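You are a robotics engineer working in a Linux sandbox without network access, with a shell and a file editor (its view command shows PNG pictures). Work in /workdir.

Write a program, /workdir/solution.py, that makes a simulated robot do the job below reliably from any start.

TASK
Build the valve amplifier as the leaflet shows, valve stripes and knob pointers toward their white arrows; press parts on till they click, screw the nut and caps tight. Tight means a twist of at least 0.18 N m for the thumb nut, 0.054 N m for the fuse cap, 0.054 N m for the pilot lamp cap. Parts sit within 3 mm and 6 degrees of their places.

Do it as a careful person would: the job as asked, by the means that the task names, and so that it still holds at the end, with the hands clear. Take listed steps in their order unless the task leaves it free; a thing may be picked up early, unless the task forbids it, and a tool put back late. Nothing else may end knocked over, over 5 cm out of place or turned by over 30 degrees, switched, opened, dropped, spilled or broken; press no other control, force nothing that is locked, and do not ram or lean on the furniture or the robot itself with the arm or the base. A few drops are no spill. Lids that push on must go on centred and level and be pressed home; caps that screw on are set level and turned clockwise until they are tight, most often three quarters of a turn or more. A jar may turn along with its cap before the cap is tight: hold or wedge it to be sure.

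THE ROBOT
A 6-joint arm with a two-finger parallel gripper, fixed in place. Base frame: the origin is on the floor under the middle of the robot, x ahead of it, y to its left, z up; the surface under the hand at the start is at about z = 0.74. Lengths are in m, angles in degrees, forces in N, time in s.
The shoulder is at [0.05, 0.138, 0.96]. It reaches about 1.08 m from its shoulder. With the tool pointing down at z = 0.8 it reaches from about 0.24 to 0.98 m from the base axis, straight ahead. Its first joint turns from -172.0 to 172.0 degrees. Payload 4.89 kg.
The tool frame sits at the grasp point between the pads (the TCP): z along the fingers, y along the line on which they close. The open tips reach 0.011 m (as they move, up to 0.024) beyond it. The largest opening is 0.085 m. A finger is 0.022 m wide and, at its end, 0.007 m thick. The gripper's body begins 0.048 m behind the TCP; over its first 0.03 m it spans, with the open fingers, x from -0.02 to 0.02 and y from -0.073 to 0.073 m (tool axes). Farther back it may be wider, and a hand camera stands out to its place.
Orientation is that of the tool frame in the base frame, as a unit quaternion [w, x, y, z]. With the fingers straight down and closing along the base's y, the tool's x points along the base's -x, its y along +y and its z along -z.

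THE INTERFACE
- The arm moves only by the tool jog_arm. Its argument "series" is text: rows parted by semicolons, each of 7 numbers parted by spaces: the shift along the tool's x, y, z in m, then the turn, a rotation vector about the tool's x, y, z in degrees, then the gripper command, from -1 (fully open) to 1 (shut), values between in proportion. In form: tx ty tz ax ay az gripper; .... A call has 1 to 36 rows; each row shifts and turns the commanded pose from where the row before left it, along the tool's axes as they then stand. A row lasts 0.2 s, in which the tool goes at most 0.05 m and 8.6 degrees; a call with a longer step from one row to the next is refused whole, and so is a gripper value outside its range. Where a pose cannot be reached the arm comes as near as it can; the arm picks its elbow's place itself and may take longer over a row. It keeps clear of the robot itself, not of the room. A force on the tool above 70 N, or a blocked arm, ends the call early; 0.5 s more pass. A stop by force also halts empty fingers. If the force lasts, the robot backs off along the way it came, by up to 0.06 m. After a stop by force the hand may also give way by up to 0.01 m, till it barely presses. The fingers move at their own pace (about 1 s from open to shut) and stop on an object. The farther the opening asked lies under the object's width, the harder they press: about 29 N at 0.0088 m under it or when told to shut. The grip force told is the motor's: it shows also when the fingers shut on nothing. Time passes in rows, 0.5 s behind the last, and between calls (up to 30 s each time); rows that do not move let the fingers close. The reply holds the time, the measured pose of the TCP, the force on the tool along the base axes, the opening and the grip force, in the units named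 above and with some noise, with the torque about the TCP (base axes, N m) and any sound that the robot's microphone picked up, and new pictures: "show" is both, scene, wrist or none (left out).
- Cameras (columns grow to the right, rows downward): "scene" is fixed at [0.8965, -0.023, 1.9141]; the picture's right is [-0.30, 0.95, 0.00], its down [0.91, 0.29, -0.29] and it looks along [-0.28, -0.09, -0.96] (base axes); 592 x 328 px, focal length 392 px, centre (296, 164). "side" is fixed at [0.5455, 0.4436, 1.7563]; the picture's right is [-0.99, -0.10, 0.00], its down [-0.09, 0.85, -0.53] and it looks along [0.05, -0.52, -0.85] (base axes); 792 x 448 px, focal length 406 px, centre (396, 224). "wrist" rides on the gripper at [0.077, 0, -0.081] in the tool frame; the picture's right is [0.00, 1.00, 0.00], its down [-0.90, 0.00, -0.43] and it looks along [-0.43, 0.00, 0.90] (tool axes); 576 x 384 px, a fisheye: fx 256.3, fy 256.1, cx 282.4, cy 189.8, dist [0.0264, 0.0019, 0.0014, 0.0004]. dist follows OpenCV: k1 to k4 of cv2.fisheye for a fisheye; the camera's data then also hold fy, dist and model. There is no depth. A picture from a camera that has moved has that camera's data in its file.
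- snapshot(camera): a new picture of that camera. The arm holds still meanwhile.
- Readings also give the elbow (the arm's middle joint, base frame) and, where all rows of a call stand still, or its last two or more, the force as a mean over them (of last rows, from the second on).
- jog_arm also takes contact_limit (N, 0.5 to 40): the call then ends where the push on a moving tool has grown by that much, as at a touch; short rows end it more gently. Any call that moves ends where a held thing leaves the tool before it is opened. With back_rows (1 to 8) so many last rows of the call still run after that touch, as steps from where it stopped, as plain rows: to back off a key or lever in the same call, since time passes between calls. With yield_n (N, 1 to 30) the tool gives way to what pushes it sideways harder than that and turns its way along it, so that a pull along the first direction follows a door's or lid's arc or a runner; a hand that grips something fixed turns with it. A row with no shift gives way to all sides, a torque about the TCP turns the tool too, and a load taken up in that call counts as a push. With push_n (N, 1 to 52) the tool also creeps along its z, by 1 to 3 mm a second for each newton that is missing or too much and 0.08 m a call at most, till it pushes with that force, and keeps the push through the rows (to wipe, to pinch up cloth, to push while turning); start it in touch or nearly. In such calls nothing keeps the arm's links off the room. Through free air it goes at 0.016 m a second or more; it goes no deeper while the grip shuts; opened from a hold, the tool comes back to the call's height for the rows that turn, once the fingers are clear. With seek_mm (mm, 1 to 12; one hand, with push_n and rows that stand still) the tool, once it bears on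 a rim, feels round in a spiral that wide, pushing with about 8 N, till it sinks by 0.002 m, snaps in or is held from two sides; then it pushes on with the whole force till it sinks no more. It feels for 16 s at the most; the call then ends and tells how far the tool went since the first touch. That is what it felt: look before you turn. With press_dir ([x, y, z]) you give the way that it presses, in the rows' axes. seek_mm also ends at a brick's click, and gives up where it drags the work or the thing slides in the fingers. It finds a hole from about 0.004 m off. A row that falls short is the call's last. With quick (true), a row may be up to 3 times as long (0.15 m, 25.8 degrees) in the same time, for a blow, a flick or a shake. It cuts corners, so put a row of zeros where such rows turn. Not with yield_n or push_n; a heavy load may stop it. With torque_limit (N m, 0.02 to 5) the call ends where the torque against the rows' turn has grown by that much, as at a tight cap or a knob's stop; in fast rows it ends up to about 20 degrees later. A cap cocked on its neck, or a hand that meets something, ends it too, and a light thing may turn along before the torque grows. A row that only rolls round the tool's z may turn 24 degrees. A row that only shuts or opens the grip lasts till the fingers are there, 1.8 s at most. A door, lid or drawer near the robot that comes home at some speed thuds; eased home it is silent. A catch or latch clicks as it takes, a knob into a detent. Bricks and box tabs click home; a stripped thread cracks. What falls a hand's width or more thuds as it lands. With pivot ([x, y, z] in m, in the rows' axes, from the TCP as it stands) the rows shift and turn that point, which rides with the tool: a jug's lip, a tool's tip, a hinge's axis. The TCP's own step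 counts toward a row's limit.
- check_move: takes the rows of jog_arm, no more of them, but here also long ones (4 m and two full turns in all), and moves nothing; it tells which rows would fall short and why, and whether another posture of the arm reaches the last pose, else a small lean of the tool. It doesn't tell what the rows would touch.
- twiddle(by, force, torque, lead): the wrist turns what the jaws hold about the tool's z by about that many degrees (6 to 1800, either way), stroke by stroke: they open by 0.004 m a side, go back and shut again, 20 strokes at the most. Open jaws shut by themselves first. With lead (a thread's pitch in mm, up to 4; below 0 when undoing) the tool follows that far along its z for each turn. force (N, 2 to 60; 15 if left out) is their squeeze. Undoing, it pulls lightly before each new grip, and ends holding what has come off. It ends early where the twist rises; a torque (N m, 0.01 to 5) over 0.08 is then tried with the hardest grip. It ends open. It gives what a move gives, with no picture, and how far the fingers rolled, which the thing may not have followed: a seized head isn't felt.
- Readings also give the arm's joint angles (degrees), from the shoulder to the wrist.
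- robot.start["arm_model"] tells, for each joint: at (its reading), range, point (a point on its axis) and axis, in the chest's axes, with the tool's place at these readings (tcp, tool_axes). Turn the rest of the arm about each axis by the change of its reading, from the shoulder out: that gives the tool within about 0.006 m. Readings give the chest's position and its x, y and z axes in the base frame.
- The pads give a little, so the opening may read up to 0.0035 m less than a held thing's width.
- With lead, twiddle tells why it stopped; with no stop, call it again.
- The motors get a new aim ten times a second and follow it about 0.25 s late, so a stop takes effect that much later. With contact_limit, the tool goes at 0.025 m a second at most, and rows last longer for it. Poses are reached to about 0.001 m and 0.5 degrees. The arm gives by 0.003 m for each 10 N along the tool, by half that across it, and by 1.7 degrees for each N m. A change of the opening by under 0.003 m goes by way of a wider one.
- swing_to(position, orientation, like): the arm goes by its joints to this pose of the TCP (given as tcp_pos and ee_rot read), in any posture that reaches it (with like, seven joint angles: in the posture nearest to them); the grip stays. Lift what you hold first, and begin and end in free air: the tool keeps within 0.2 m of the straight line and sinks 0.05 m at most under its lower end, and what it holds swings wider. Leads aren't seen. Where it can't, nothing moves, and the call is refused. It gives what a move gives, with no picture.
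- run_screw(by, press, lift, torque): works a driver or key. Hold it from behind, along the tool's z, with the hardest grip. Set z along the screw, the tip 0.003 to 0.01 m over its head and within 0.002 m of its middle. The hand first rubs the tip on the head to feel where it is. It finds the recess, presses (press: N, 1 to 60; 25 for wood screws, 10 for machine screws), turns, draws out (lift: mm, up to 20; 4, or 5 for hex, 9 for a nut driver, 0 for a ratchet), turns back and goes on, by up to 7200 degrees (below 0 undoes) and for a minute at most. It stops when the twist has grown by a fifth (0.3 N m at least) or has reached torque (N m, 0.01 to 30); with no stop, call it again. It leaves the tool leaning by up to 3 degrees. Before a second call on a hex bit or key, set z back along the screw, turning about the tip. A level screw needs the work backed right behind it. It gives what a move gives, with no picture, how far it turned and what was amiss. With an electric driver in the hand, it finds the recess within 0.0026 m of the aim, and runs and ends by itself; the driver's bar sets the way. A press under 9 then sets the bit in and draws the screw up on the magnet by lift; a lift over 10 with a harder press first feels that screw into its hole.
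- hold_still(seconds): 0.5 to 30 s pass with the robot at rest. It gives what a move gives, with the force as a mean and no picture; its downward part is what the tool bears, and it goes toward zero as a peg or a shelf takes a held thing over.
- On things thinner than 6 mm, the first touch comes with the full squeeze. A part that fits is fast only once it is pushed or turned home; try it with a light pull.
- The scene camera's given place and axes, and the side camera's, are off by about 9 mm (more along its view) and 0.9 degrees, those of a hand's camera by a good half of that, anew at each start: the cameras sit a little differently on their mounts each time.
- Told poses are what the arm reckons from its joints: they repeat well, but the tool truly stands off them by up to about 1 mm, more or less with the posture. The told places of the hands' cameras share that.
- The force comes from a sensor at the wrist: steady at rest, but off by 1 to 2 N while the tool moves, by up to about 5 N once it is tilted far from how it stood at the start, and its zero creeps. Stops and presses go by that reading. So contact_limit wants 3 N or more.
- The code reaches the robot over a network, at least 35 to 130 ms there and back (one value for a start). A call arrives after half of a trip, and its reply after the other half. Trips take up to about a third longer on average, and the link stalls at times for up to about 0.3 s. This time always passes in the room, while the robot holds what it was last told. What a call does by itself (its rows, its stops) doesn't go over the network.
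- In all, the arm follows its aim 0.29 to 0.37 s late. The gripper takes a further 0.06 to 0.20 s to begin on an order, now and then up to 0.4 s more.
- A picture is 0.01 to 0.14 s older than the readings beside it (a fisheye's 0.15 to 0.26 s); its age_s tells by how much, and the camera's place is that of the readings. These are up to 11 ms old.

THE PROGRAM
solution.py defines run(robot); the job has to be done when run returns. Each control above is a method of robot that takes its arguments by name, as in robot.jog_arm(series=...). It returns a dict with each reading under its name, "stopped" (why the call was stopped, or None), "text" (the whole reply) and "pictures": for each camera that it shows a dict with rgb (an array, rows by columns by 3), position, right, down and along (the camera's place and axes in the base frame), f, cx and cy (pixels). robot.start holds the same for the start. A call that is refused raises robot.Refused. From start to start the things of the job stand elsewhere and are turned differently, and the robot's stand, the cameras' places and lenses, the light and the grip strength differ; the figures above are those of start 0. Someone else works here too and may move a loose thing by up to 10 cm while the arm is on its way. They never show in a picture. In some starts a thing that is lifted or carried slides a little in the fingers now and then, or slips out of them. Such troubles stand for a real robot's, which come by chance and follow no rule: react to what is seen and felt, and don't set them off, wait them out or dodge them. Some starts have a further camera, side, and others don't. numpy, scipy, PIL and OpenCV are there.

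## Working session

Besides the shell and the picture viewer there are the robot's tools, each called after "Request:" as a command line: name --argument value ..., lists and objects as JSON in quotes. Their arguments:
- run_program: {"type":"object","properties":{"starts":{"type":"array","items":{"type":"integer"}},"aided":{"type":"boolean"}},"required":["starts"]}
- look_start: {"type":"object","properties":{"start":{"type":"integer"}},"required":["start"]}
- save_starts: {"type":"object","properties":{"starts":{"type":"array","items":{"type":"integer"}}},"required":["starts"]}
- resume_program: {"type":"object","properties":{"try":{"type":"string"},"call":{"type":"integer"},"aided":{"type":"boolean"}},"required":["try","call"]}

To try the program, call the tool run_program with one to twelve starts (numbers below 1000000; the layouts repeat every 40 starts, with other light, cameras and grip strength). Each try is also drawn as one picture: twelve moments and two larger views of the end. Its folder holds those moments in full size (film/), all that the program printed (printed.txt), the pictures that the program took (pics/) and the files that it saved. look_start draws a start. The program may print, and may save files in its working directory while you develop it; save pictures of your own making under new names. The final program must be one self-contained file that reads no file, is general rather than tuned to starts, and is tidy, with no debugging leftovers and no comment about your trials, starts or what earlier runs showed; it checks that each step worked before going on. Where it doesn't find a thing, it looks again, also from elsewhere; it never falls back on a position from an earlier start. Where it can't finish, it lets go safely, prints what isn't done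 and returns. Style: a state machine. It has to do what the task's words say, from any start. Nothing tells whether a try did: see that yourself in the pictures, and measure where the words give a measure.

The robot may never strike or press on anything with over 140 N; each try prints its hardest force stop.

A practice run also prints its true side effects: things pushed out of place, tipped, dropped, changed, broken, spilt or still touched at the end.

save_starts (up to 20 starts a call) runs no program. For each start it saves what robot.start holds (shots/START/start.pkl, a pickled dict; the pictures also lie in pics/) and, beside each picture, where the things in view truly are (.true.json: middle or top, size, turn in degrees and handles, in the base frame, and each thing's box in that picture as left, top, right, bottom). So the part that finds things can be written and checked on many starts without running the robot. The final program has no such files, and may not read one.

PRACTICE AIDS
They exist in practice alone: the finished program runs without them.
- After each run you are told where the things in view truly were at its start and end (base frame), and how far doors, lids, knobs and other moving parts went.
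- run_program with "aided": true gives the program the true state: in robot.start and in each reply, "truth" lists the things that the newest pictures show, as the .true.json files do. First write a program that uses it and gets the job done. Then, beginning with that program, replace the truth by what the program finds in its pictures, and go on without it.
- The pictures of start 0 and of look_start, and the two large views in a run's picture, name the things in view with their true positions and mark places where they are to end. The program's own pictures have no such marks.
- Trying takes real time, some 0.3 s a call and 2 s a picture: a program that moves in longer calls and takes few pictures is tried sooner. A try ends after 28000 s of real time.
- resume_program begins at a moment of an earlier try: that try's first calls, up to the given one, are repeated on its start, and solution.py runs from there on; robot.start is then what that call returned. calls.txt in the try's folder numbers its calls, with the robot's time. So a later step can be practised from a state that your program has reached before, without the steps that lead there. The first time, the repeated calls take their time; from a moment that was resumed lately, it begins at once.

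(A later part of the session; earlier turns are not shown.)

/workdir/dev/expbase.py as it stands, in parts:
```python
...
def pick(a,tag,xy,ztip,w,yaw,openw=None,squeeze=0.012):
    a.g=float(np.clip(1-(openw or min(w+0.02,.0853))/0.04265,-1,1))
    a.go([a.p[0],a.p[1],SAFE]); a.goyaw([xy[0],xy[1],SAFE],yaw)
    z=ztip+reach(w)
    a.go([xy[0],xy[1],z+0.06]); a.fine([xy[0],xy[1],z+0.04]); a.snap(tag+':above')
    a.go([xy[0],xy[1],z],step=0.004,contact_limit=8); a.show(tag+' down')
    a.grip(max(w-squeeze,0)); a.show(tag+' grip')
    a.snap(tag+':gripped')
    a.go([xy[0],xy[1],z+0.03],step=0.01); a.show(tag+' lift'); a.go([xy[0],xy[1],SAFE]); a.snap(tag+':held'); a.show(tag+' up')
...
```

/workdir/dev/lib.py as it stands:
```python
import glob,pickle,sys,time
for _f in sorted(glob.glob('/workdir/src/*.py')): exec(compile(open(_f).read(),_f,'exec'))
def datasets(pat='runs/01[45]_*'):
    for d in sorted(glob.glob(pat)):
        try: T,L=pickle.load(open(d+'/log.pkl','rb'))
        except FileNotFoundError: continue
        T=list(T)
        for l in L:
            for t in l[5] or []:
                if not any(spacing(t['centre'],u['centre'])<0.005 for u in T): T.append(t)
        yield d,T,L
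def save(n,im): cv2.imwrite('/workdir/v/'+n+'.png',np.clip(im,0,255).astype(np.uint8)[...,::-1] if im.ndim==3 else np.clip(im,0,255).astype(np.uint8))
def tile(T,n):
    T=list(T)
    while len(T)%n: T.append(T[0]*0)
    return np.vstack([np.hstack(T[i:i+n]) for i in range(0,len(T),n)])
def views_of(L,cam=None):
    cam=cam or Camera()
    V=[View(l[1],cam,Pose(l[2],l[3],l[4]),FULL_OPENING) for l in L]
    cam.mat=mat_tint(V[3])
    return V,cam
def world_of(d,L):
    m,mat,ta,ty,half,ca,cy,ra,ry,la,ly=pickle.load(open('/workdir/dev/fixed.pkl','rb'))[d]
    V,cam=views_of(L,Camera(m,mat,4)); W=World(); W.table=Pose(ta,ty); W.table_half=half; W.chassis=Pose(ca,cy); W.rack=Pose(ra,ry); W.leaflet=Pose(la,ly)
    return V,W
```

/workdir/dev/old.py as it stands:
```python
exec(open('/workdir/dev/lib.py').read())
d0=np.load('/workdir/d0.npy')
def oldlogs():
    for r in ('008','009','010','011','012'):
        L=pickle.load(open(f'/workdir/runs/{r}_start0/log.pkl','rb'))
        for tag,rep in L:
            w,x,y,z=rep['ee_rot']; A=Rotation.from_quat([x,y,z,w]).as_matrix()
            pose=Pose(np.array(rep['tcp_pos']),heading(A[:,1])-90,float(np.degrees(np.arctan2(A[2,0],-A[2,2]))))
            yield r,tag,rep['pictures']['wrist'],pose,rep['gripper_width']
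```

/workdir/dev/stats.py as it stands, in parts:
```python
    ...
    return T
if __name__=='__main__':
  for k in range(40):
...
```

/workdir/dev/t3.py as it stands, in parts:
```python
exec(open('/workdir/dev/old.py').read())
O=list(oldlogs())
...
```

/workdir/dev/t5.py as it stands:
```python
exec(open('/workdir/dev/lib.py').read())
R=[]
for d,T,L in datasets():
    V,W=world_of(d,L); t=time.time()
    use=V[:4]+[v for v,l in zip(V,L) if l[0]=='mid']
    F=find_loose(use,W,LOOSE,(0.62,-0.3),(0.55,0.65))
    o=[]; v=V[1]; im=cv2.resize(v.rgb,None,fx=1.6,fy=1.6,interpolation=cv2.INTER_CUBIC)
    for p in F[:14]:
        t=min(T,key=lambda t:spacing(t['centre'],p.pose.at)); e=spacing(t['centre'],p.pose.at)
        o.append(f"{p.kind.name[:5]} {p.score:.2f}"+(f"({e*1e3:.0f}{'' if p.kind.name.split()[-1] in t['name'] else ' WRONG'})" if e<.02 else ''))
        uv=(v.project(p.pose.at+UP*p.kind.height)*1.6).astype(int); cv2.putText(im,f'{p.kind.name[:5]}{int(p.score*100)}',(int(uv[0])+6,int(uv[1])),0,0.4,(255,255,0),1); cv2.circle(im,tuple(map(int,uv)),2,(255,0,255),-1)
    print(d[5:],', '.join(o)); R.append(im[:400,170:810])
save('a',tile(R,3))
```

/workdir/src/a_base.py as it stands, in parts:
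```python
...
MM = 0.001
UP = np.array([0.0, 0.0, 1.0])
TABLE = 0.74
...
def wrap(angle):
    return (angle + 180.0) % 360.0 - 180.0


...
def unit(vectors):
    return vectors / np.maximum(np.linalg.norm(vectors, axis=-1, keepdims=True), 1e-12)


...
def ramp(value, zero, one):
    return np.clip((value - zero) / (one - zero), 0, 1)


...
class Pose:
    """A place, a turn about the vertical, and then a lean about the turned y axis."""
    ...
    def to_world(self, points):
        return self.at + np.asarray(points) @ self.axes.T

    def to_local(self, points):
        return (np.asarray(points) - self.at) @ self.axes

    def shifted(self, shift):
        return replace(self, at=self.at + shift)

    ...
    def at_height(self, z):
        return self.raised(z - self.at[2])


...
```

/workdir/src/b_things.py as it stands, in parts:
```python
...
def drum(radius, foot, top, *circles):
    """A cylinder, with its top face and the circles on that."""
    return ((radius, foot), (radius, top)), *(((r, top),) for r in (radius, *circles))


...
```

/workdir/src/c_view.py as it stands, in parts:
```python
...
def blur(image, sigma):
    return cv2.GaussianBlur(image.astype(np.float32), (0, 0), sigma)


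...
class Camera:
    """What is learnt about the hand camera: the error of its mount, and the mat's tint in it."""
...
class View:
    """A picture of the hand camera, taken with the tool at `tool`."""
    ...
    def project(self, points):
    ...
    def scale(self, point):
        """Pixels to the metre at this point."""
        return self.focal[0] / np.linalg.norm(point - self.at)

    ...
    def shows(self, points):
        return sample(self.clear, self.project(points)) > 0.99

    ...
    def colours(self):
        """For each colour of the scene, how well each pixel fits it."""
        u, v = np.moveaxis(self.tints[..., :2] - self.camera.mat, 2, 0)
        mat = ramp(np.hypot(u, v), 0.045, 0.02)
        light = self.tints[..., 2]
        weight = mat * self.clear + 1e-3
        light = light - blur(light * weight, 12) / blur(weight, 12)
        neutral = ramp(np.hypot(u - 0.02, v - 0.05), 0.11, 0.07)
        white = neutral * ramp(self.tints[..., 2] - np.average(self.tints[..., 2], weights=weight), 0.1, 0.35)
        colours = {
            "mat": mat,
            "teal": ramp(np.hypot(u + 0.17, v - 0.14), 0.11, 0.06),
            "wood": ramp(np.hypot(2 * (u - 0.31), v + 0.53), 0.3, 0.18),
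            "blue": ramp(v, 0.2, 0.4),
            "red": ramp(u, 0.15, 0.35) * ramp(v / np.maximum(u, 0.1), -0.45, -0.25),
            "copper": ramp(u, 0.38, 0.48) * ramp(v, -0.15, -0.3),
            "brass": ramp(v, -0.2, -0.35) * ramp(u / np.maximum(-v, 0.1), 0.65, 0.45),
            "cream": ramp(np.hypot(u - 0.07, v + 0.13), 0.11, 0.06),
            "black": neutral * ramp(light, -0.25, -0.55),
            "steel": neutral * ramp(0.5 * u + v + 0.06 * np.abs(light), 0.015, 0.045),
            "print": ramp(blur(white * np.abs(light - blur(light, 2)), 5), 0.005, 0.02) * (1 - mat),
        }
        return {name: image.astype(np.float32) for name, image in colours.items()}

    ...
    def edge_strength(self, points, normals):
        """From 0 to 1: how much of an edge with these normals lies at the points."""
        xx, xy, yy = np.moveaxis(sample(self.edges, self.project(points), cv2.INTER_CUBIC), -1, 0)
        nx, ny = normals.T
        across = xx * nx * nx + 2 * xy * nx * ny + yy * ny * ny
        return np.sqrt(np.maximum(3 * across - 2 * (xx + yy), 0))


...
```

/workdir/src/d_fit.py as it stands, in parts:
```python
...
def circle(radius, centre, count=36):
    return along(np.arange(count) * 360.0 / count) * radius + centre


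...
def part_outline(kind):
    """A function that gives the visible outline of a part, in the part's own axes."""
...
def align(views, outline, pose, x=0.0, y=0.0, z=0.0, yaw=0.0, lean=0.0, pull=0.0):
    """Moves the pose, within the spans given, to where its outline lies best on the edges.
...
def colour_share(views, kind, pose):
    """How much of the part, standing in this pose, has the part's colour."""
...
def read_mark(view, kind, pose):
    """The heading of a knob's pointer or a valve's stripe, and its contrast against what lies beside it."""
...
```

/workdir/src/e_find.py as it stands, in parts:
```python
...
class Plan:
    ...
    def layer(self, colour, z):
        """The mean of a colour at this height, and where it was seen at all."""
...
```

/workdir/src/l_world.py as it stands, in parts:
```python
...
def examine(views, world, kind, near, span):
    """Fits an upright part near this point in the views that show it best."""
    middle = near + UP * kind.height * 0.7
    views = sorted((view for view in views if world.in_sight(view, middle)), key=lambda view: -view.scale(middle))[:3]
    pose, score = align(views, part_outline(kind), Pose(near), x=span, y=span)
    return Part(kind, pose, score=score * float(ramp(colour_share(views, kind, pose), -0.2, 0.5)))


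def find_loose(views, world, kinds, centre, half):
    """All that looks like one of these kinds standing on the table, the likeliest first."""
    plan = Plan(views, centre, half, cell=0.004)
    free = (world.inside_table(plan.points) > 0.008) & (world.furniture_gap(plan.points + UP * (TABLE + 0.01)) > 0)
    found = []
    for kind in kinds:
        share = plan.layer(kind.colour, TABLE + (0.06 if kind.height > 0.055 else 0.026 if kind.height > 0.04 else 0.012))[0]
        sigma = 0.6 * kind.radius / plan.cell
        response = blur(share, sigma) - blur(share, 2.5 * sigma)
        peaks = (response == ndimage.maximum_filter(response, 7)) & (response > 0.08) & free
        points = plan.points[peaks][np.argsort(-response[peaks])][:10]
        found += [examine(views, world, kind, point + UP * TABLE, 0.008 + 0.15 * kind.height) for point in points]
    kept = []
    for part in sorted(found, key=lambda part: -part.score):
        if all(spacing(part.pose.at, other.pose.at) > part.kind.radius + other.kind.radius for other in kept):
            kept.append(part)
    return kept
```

View /workdir/v/a.png

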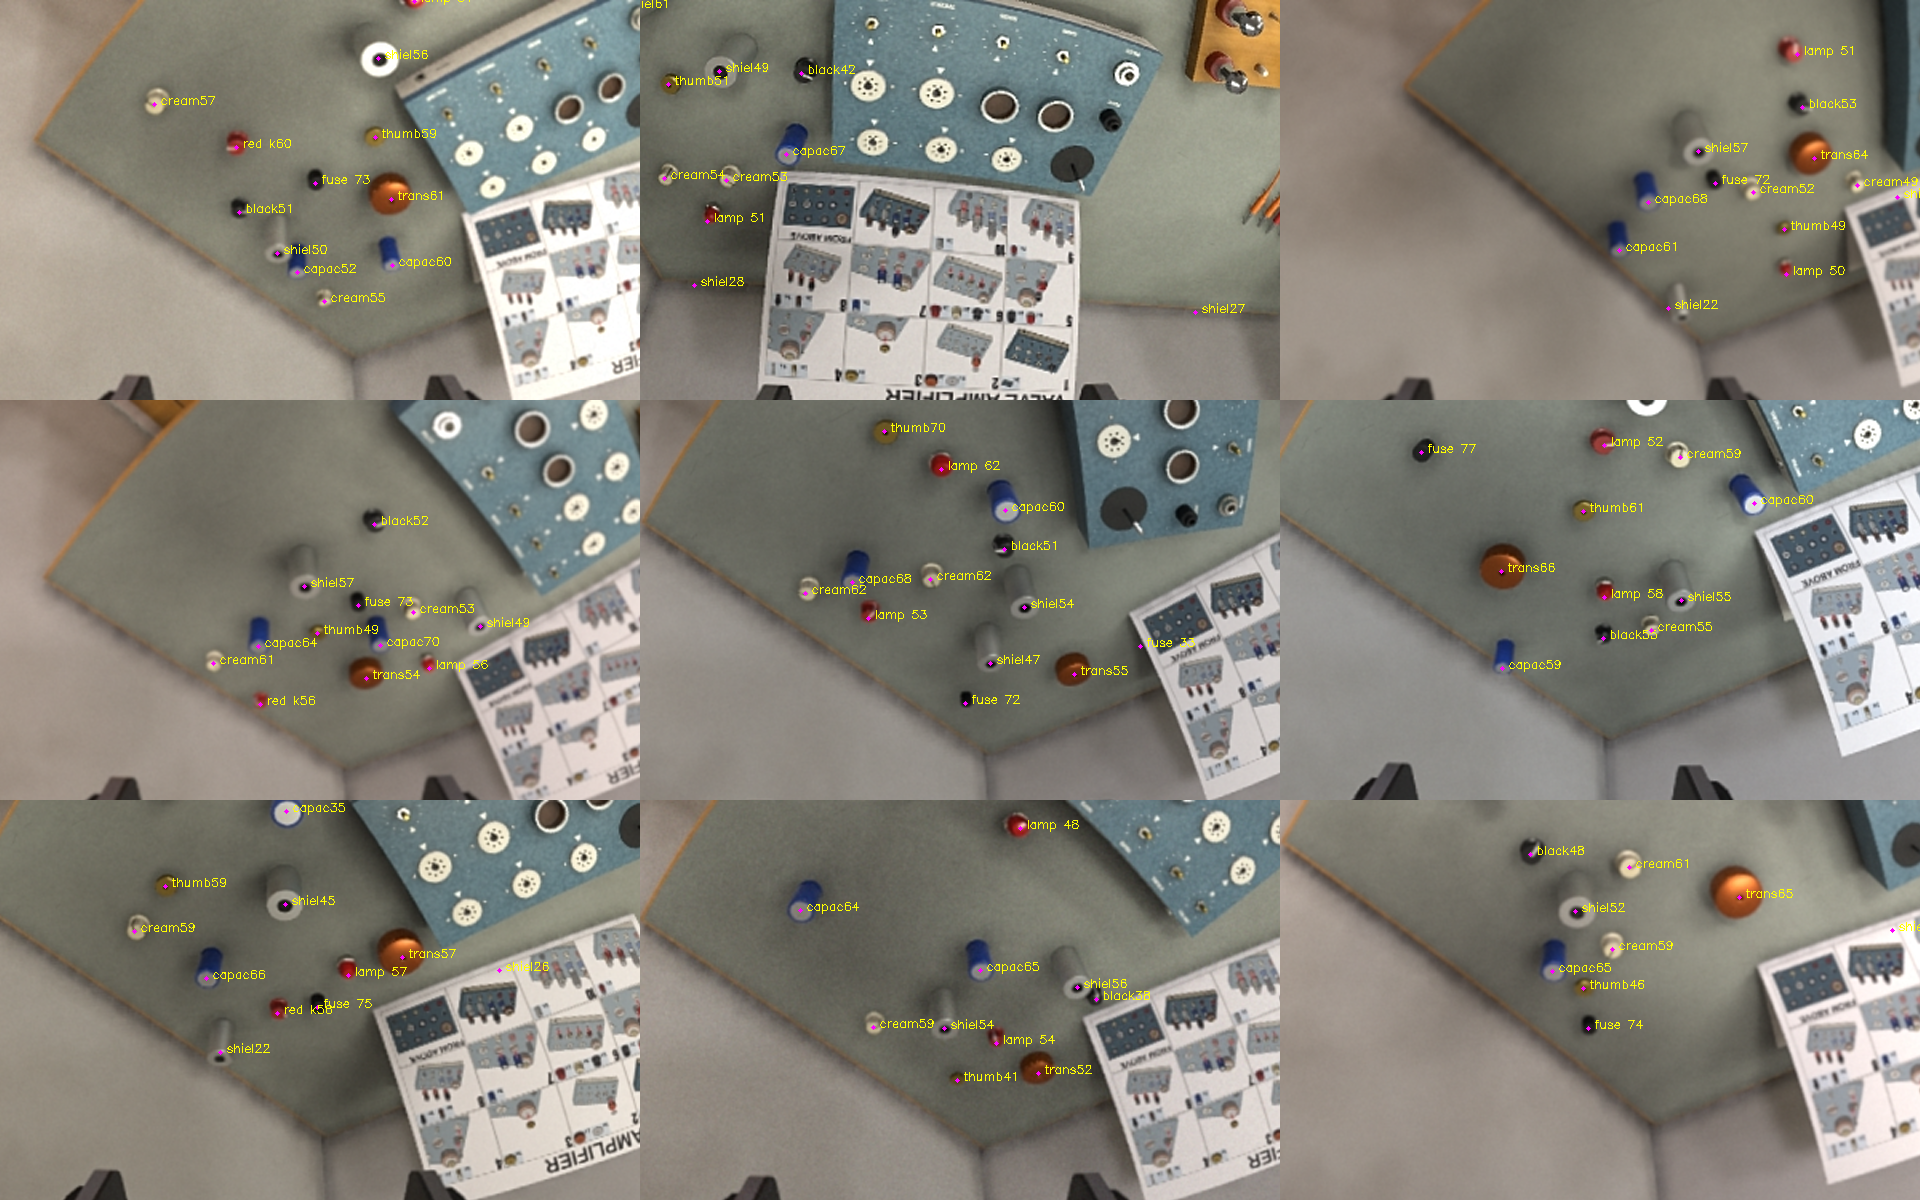

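```bash
cd /workdir; python3 - <<'E'
s=open('src/c_view.py').read()
s=s.replace('''            "print":''','''            "hollow": neutral * ramp(blur(light, 5) - light, 0.03, 0.25),
            "print":''')
open('src/c_view.py','w').write(s)
s=open('src/l_world.py').read()
a=s.index("    for kind in kinds:\n        share"); b=s.index("    kept = []")
s=s[:a]+'''    for kind in kinds:
        cues = [(kind.colour, 0.012, 0.6 * kind.radius)]
        if kind is CAPACITOR:
            cues = [(kind.colour, 0.028, kind.radius)]
        if kind is SHIELD:
            cues = [(kind.colour, kind.height, 0.012), ("hollow", kind.height, 0.005)]
        for colour, height, size in cues:
            share = plan.layer(colour, TABLE + height)[0]
            response = blur(share, size / plan.cell) - blur(share, 2.5 * size / plan.cell)
            peaks = (response == ndimage.maximum_filter(response, 7)) & (response > 0.06) & free
            points = plan.points[peaks][np.argsort(-response[peaks])][:12]
            found += [examine(views, world, kind, point + UP * TABLE, 0.008 + 0.15 * kind.height) for point in points]
'''+s[b:]
open('src/l_world.py','w').write(s)
E
python3 dev/t5.py | cut -c1-330 | grep -o -E "^0..[^ ]*|shiel [0-9.()]*" | tr '\n' ' '
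cat > dev/t6.py <<'E'
exec(open('/workdir/dev/old.py').read())
K=dict(trafo=TRANSFORMER,washer=WASHER,nut=NUT,bulb=BULB,fuse=FUSE,lampcap=LAMP_CAP,fusecap=FUSE_CAP,red=RED_KNOB,cream=CREAM_KNOB,cap=CAPACITOR,rect=RECTIFIER,power=POWER_VALVE,small=SMALL_VALVE,shield=SHIELD)
foot={k:RACK_TOP+p[2]*MM for k,p in RACK_SLOTS}
cam=Camera(np.array([-2.3,1.1,-5.7,9.4,.5,-.8])*MM,np.array([.01,-.123]),3)
O={t:View(pic,cam,pose,w) for r,t,pic,pose,w in oldlogs()}
def crop(v,kind,p,s=3.2,H=56):
    c=v.project(p.to_world(UP*kind.height*.55)); s=s if kind.radius<.02 and kind.height<.06 else 2.2
    M=np.array([[s,0,180-c[0]*s],[0,s,180-c[1]*s]]); im=cv2.warpAffine(v.rgb,M,(360,360),flags=cv2.INTER_CUBIC)
    P=p.to_world(part_outline(kind)(v,p)[0]); P=P[v.shows(P)][::2]
    for q in v.project(P)@M[:,:2].T+M[:,2]: cv2.circle(im,(int(round(q[0])),int(round(q[1]))),1,(0,255,0),-1)
    return im
if __name__=='__main__':
  A=[];B=[]
  for n,kind in K.items():
    v=O[n+':above']; p0=Pose(v.tool.at_height(foot.get(kind,TABLE)).at,v.tool.yaw)
    p,s=align([v],part_outline(kind),p0,x=.005,y=.005); A.append(crop(v,kind,p))
    line=f'{n:8s} above {(p0.to_local(p.at)*1e3).round(1)[:2]} {s:.2f} col {colour_share([v],kind,p):.2f}'
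    mk=replace(kind,mark=kind.mark or 'pointer'); a,c=read_mark(v,mk,p); line+=f' mark {wrap(a-v.tool.yaw):.1f} {c:.2f}'
    g=O[n+':gripped']; rel=g.tool.to_local(p.at); rel[1]=0
    for t in('gripped','held','hover'):
        h=O[n+':'+t]; q0=Pose(h.tool.to_world(rel),h.tool.yaw)
        q,s=align([h],part_outline(kind),q0,x=.004,y=.0006,z=.004,lean=0,pull=0.0)
        q2,s2=align([h],part_outline(kind),q0,x=.004,y=.0006)
        line+=f' | {(q0.to_local(q.at)*1e3).round(1)} {s:.2f} x{q0.to_local(q2.at)[0]*1e3:.1f} {s2:.2f}'
        if kind.mark: a,c=read_mark(h,kind,q2); line+=f' {wrap(a-h.tool.yaw):.1f} {c:.2f}'
    B.append(crop(h,kind,q2)); print(line)
  save('a',tile(A,5)); save('b',tile(B,5))
E
echo; python3 dev/t6.py
```

```text
014_start0 shiel 0.56(1) shiel 0.50(2) shiel 0.34 shiel 0.25 014_start4 shiel 0.61(2) shiel 0.49(1) shiel 0.28 shiel 0.28 015_start1 shiel 0.57(1) shiel 0.32 shiel 0.28(2) shiel 0.27 015_start10 shiel 0.57(1) shiel 0.49(1) shiel 0.30 shiel 0.30 015_start12 shiel 0.54(1) shiel 0.48(2) shiel 0.38 shiel 0.34 015_start17 shiel 0.56(1) shiel 0.52(2) shiel 0.35 shiel 0.31 015_start38 shiel 0.45(3) shiel 0.37(3) shiel 0.28 015_start6 shiel 0.56(1) shiel 0.54(0) 015_start7 shiel 0.64(1) shiel 0.52(2) shiel 0.33 shiel 0.33 
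trafo    above [-1.3 -0.5] 0.47 col 1.00 mark 36.0 -0.02 | [ 3.   0.7 -3.2] 0.55 x-0.5 0.44 | [ 4.5  0.3 -4.2] 0.46 x4.2 0.35 | [ 3.9  0.7 -3.8] 0.43 x4.1 0.30
washer   above [0.3 1. ] 0.88 col 0.91 mark 161.5 -0.00 | [ 0.1  0.6 -0.2] 0.77 x-0.1 0.76 | [-0.1  0.4  1.9] 0.77 x1.2 0.71 | [-0.8  0.8  3.2] 0.73 x1.4 0.63
nut      above [-0.1 -0.8] 0.55 col 1.00 mark 117.5 -0.04 | [-1.7  0.5  1.7] 0.56 x-0.5 0.56 | [-0.7  0.6  0.1] 0.48 x-0.7 0.48 | [ 4.7  0.  -5.2] 0.61 x0.6 0.47
bulb     above [0.8 0.7] 0.53 col 0.07 mark 30.5 -0.01 | [0. 0. 0.] 0.00 x0.0 0.00 | [0. 0. 0.] 0.00 x0.0 0.00 | [0. 0. 0.] 0.00 x0.0 0.00
fuse     above [-1.1 -0.5] 0.50 col 0.01 mark -2.5 0.03 | [0. 0. 0.] 0.00 x0.0 0.00 | [0. 0. 0.] 0.00 x0.0 0.00 | [0. 0. 0.] 0.00 x0.0 0.00
lampcap  above [ 1.7 -0.3] 0.52 col 0.90 mark 118.5 -0.01 | [-3.2  0.3  4.9] 0.56 x1.2 0.42 | [-3.2  0.3  4.9] 0.64 x0.6 0.40 | [-3.5 -0.4  4.9] 0.60 x-1.0 0.43
fusecap  above [1.1 0.1] 0.73 col 0.99 mark 144.5 -0.04 | [-1.7  0.3  2.4] 0.75 x0.0 0.67 | [-1.3  1.   2.4] 0.70 x0.3 0.64 | [-1.1 -0.4  2.1] 0.58 x0.9 0.57
red      above [-0.9  0.7] 0.59 col 0.95 mark -61.5 0.92 | [ 1.8  0.6 -2.9] 0.57 x0.0 0.52 -62.0 0.84 | [ 1.6  0.9 -2.7] 0.56 x-0.2 0.50 -62.5 0.89 | [ 2.9 -0.3 -1.7] 0.58 x1.8 0.58 -64.0 0.34
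cream    above [-1.5 -0.3] 0.61 col 0.99 mark -40.0 0.60 | [ 1.7  0.7 -2.5] 0.54 x0.7 0.52 -41.0 0.58 | [ 1.2  0.3 -1.5] 0.42 x0.3 0.42 -40.0 0.53 | [1.  0.1 0.3] 0.48 x1.2 0.48 -28.5 0.47
cap      above [ 1.3 -0.2] 0.83 col 0.51 mark 79.0 0.11 | [ 0.5  0.4 -0.5] 0.85 x0.1 0.85 | [ 0.7  0.3 -0.9] 0.90 x-0.0 0.88 | [-1.3  0.7 -4.4] 0.40 x-3.1 0.36
rect     above [0.6 0.8] 0.38 col 0.27 mark -159.2 0.89 | [ 0.1  0.2 -0.5] 0.41 x0.1 0.41 -160.5 1.07 | [-0.   0.6 -1.3] 0.42 x-1.0 0.40 -160.4 1.03 | [ 4.   0.7 -3.7] 0.38 x2.7 0.37 -158.4 1.01
power    above [1.1 0.5] 0.65 col 0.41 mark 164.7 0.76 | [-0.6  0.5  1.8] 0.53 x1.1 0.49 163.6 0.93 | [-0.6  0.6  1.8] 0.57 x0.8 0.52 164.7 0.89 | [-0.7  0.2  2.1] 0.46 x0.6 0.41 163.9 0.95
small    above [0.1 0.2] 0.66 col 0.41 mark -169.7 0.91 | [0.8 0.6 0.5] 0.54 x1.2 0.54 -169.6 1.23 | [0.7 0.7 0.6] 0.54 x1.2 0.53 -169.1 1.16 | [ 1.2  0.7 -0.1] 0.51 x1.2 0.51 -168.2 1.28
shield   above [-2.2  1. ] 0.38 col 1.00 mark 84.0 -0.01 | [ 5.5  1.4 -5.2] 0.50 x-0.2 0.41 | [ 5.2  1.2 -4.7] 0.45 x0.1 0.37 | [ 5.4  0.3 -5.2] 0.47 x-0.2 0.39
```

View /workdir/v/a.png

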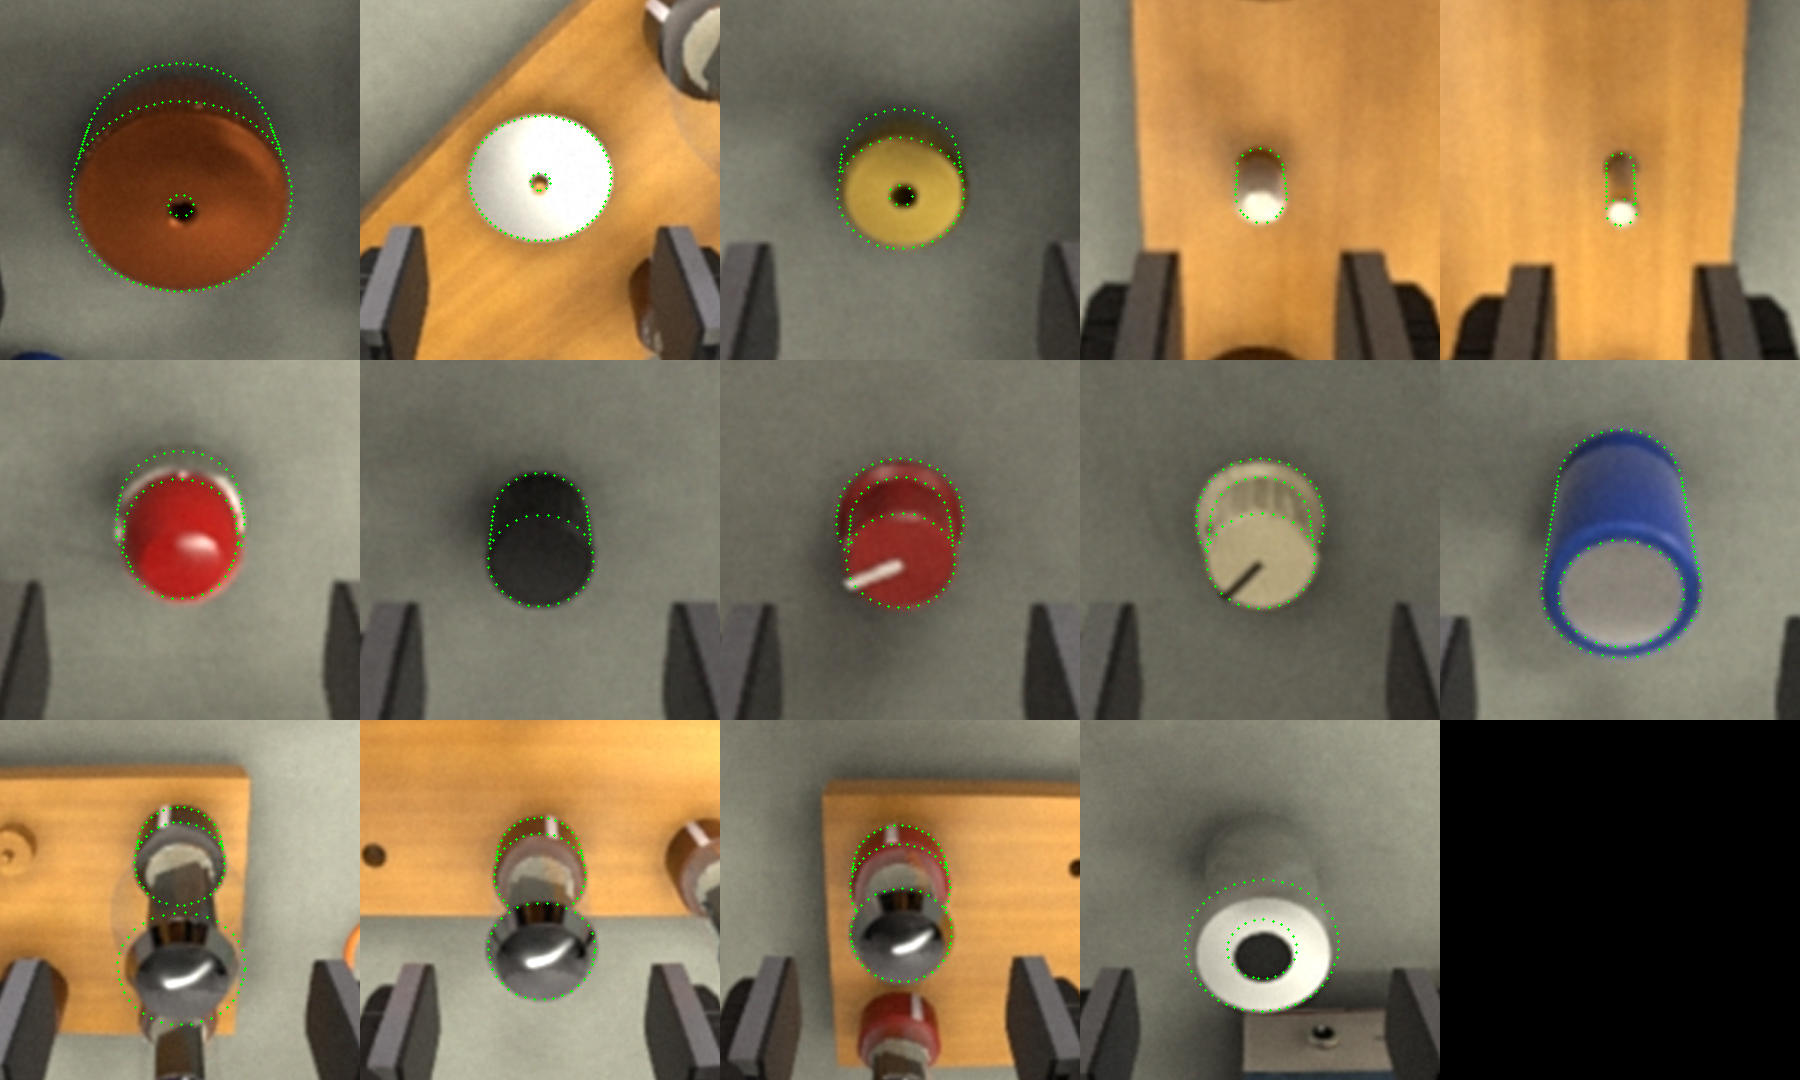

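View /workdir/v/b.png

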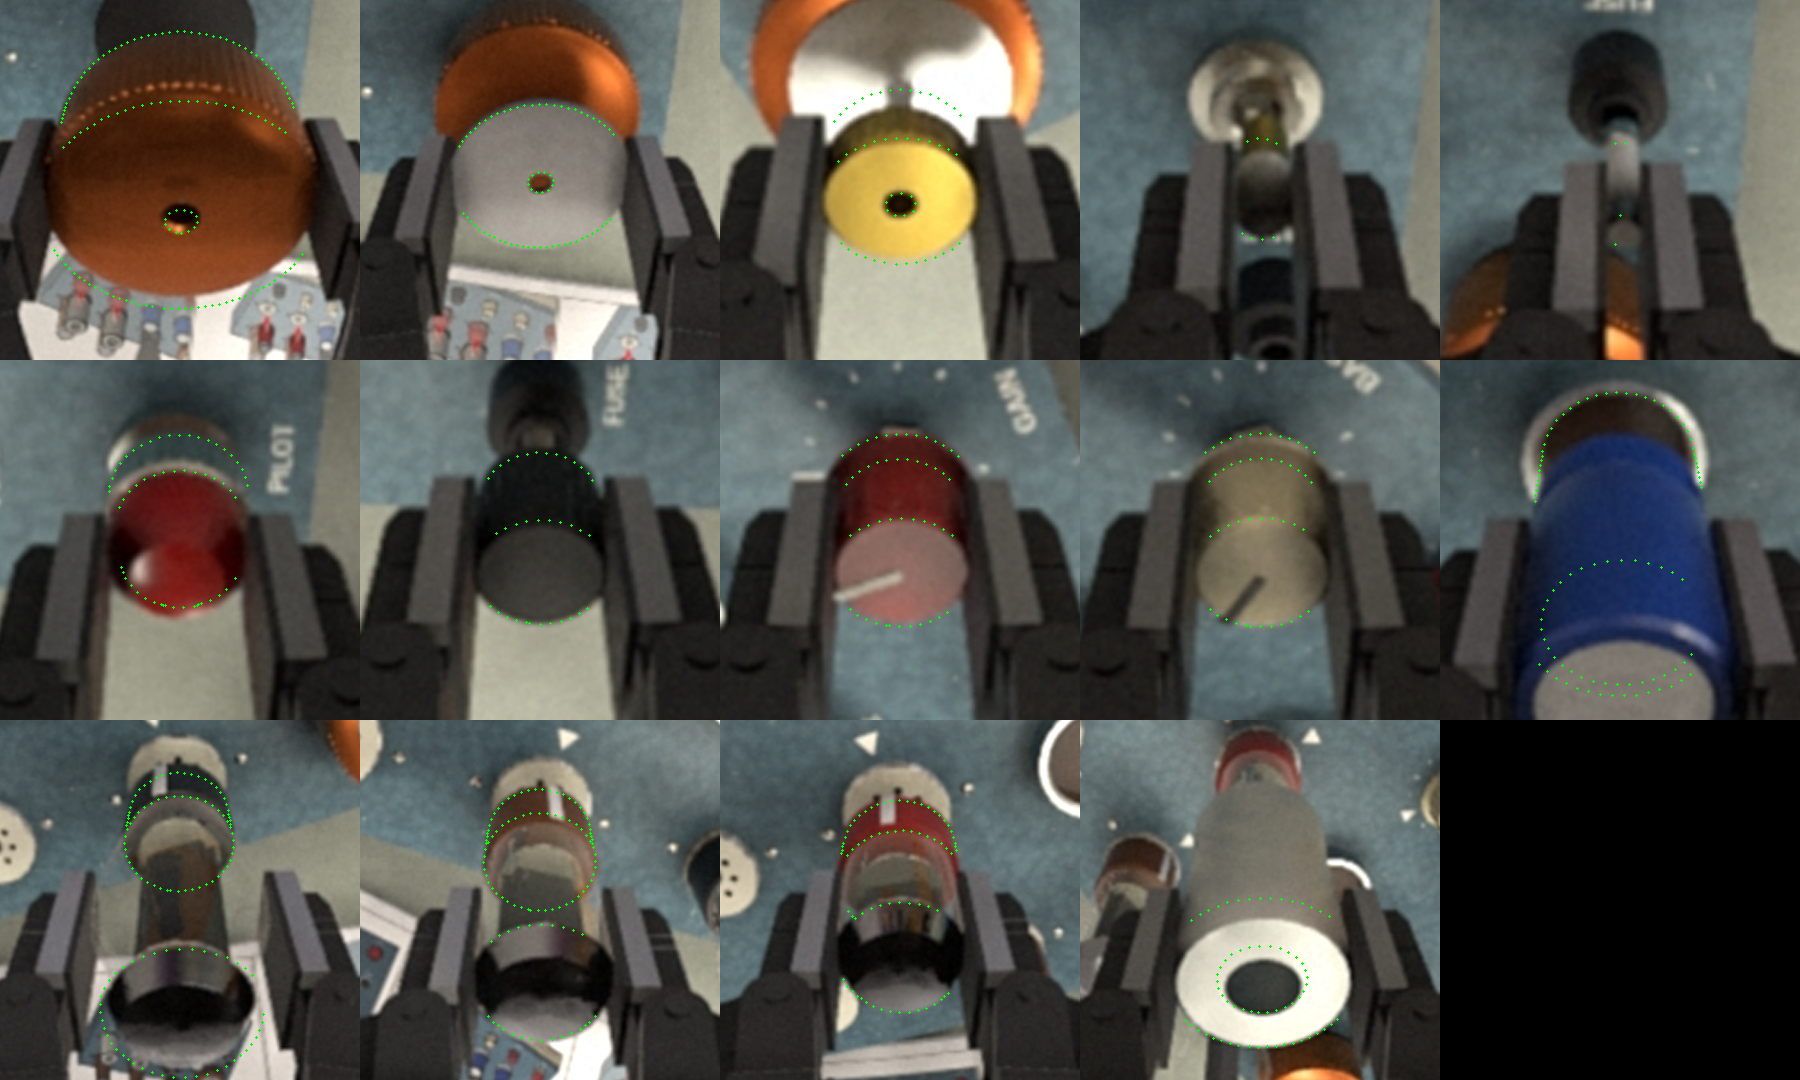

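```bash
cd /workdir; cat > dev/t7.py <<'E'
exec(open('/workdir/dev/t6.py').read().split("if __name__")[0])
def dome(r,z0,top,ang=(0,20,40,60,80)): return tuple((r*np.cos(a),z0+(top-z0)*np.sin(a)) for a in np.radians(ang))
B={'trafo':(lambda r0,z0,r1,z1,rh,zh:(((r0,z0),(r1,z1)),((r1,z1),),((rh,zh),)),[28,2,28,28,3.3,30]),
'washer':(lambda r,z,rh:(((r,z),),((rh,z),)),[21,2,3]),
'nut':(lambda r,z0,z,rh:drum(r,z0,z,rh),[12.3,3,14,2.5]),
'bulb':(lambda r0,r,z,top:(((r0,10),*dome(r,z,top)),),[5,5.2,23,28]),
'fuse':(lambda r,top:drum(r,10,top),[3,32]),
'lampcap':(lambda R,zr,r,z0,z1,top:(((R,zr),),((r,z0),*dome(r,z1,top))),[13,10,11.3,11,17,28]),
'fusecap':(lambda r,z0,z:drum(r,z0,z),[10.3,0,20]),
'red':(lambda R,z0,zs,r0,r,z:(((R,z0),(R,zs)),((r0,zs),(r,z)),((r,z),)),[13.5,0,3,10.5,10.5,20]),
'cap':(lambda r,z0,z,rd,zd:(((r,z0),(r,z)),((rd,zd),)),[15,0,49,11.7,50]),
'shield':(lambda r,z,rh,zh:(((r,z),),((rh,zh),)),[17.5,65,8,65]),
'rect':(lambda r,z0,z1,rd,zd,top:(*drum(r,z0,z1),dome(rd,zd,top)),[16,14.6,32,14.5,98,108.5]),
'power':(lambda r,z0,z1,rd,zd,top:(*drum(r,z0,z1),dome(rd,zd,top)),[16,14.6,32,14.5,82,92.5]),
'small':(lambda r,z0,z1,rd,zd,top:(*drum(r,z0,z1),dome(rd,zd,top)),[16,14.6,32,14,60,70.5])}
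B['cream']=B['red']
keys=list(O)
def score(views,kind,p):
    tot=0
    for v in views:
        loc,ways=part_outline(kind)(v,p); P=p.to_world(loc); s=v.shows(P)
        if s.sum()<5: continue
        t=unit(v.project(p.to_world(loc+MM*ways))-v.project(P))[s]
        tot+=v.edge_strength(P[s],t[:,::-1]*[1,-1]).mean()*v.scale(p.at)/1000
    return tot
for n in sys.argv[1:]:
    f,x=B[n]; x=np.array(x,float); kind=replace(K[n],outline=f(*x)); v=O[n+':above']
    p,_=align([v],part_outline(kind),Pose(v.tool.at_height(foot.get(K[n],TABLE)).at),x=.005,y=.005)
    views=[v]; 
    if n not in('bulb','fuse'):
        for k in keys[:keys.index(n+':above')]:
            u=O[k]
            if u.scale(p.at)>900 and u.shows(p.to_world([[0,0,0],[0,0,kind.height]])).all():
                q,s=align([u],part_outline(kind),p,x=.002,y=.002)
                if s>0.36: views.append(u)
    views=sorted(views,key=lambda u:-u.scale(p.at))[:9]
    g=O[n+':gripped']; s0=score(views,kind,p)
    def total(x,d):
        k=replace(kind,outline=f(*x)); q=p.shifted([d[0]*MM,d[1]*MM,0]); rel=g.tool.to_local(q.at); rel[1]=d[2]*MM
        return score(views,k,q)+2*score([g],k,Pose(g.tool.to_world(rel)))
    y=np.r_[x,0,0,.5]; best=total(y[:-3],y[-3:])
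    for st in (1.5,.8,.8,.4,.4,.2,.2):
        for i in range(len(y)):
            for sg in(1,-1):
                while True:
                    z=y.copy(); z[i]+=sg*st*(1 if i<len(x) else .5); s=total(z[:-3],z[-3:])
                    if s>best and abs(z[i]-np.r_[x,0,0,0][i])<6: best,y=s,z
                    else: break
    k=replace(kind,outline=f(*y[:-3]))
    print(n,len(views),y.round(1),'above %.2f'%align([v],part_outline(k),p,x=.002,y=.002)[1],flush=True)
E
(python3 dev/t7.py trafo washer nut bulb fuse lampcap fusecap > /tmp/a.txt &  python3 dev/t7.py red cream cap shield rect power small > /tmp/b.txt; wait); cat /tmp/a.txt /tmp/b.txt
```

```text
trafo 1 [31.   1.7 28.  28.   3.1 28.9  0.  -0.1  0.5] above 0.65
washer 1 [21.   2.   2.8 -0.1  0.1  0.6] above 0.88
nut 3 [11.5  3.3 14.2  2.7  0.3  0.1  0.5] above 0.71
bulb 1 [ 5.2  5.2 23.9 28.8 -0.1 -0.1  0.5] above 0.57
fuse 1 [ 3.  32.6 -0.3 -0.4 -0.6] above 0.51
lampcap 1 [13.  10.  12.8 10.1 16.3 28.  -0.2  0.1  0.3] above 0.61
fusecap 5 [10.5  0.4 21.  -0.4  0.   0.4] above 0.77
red 4 [13.3 -0.4  3.1 10.5 10.7 19.2  0.5 -0.3  0.4] above 0.62
cream 3 [13.5  1.7  3.  10.7 10.9 19.2  0.  -0.2  0.3] above 0.64
cap 1 [15.   0.9 48.8 11.7 50.   0.1  0.   0.4] above 0.83
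shield 4 [17.5 64.8  7.8 64.6  0.1  0.   0.8] above 0.94
rect 3 [ 16.2  11.8  33.5  14.1  98.1 108.5   0.2   0.    0.5] above 0.59
power 1 [16.  13.9 35.4 14.5 81.7 94.8  0.   0.   0.5] above 0.73
small 8 [16.  15.4 30.5 14.  61.5 72.  -0.2  0.3  0.6] above 0.68
```

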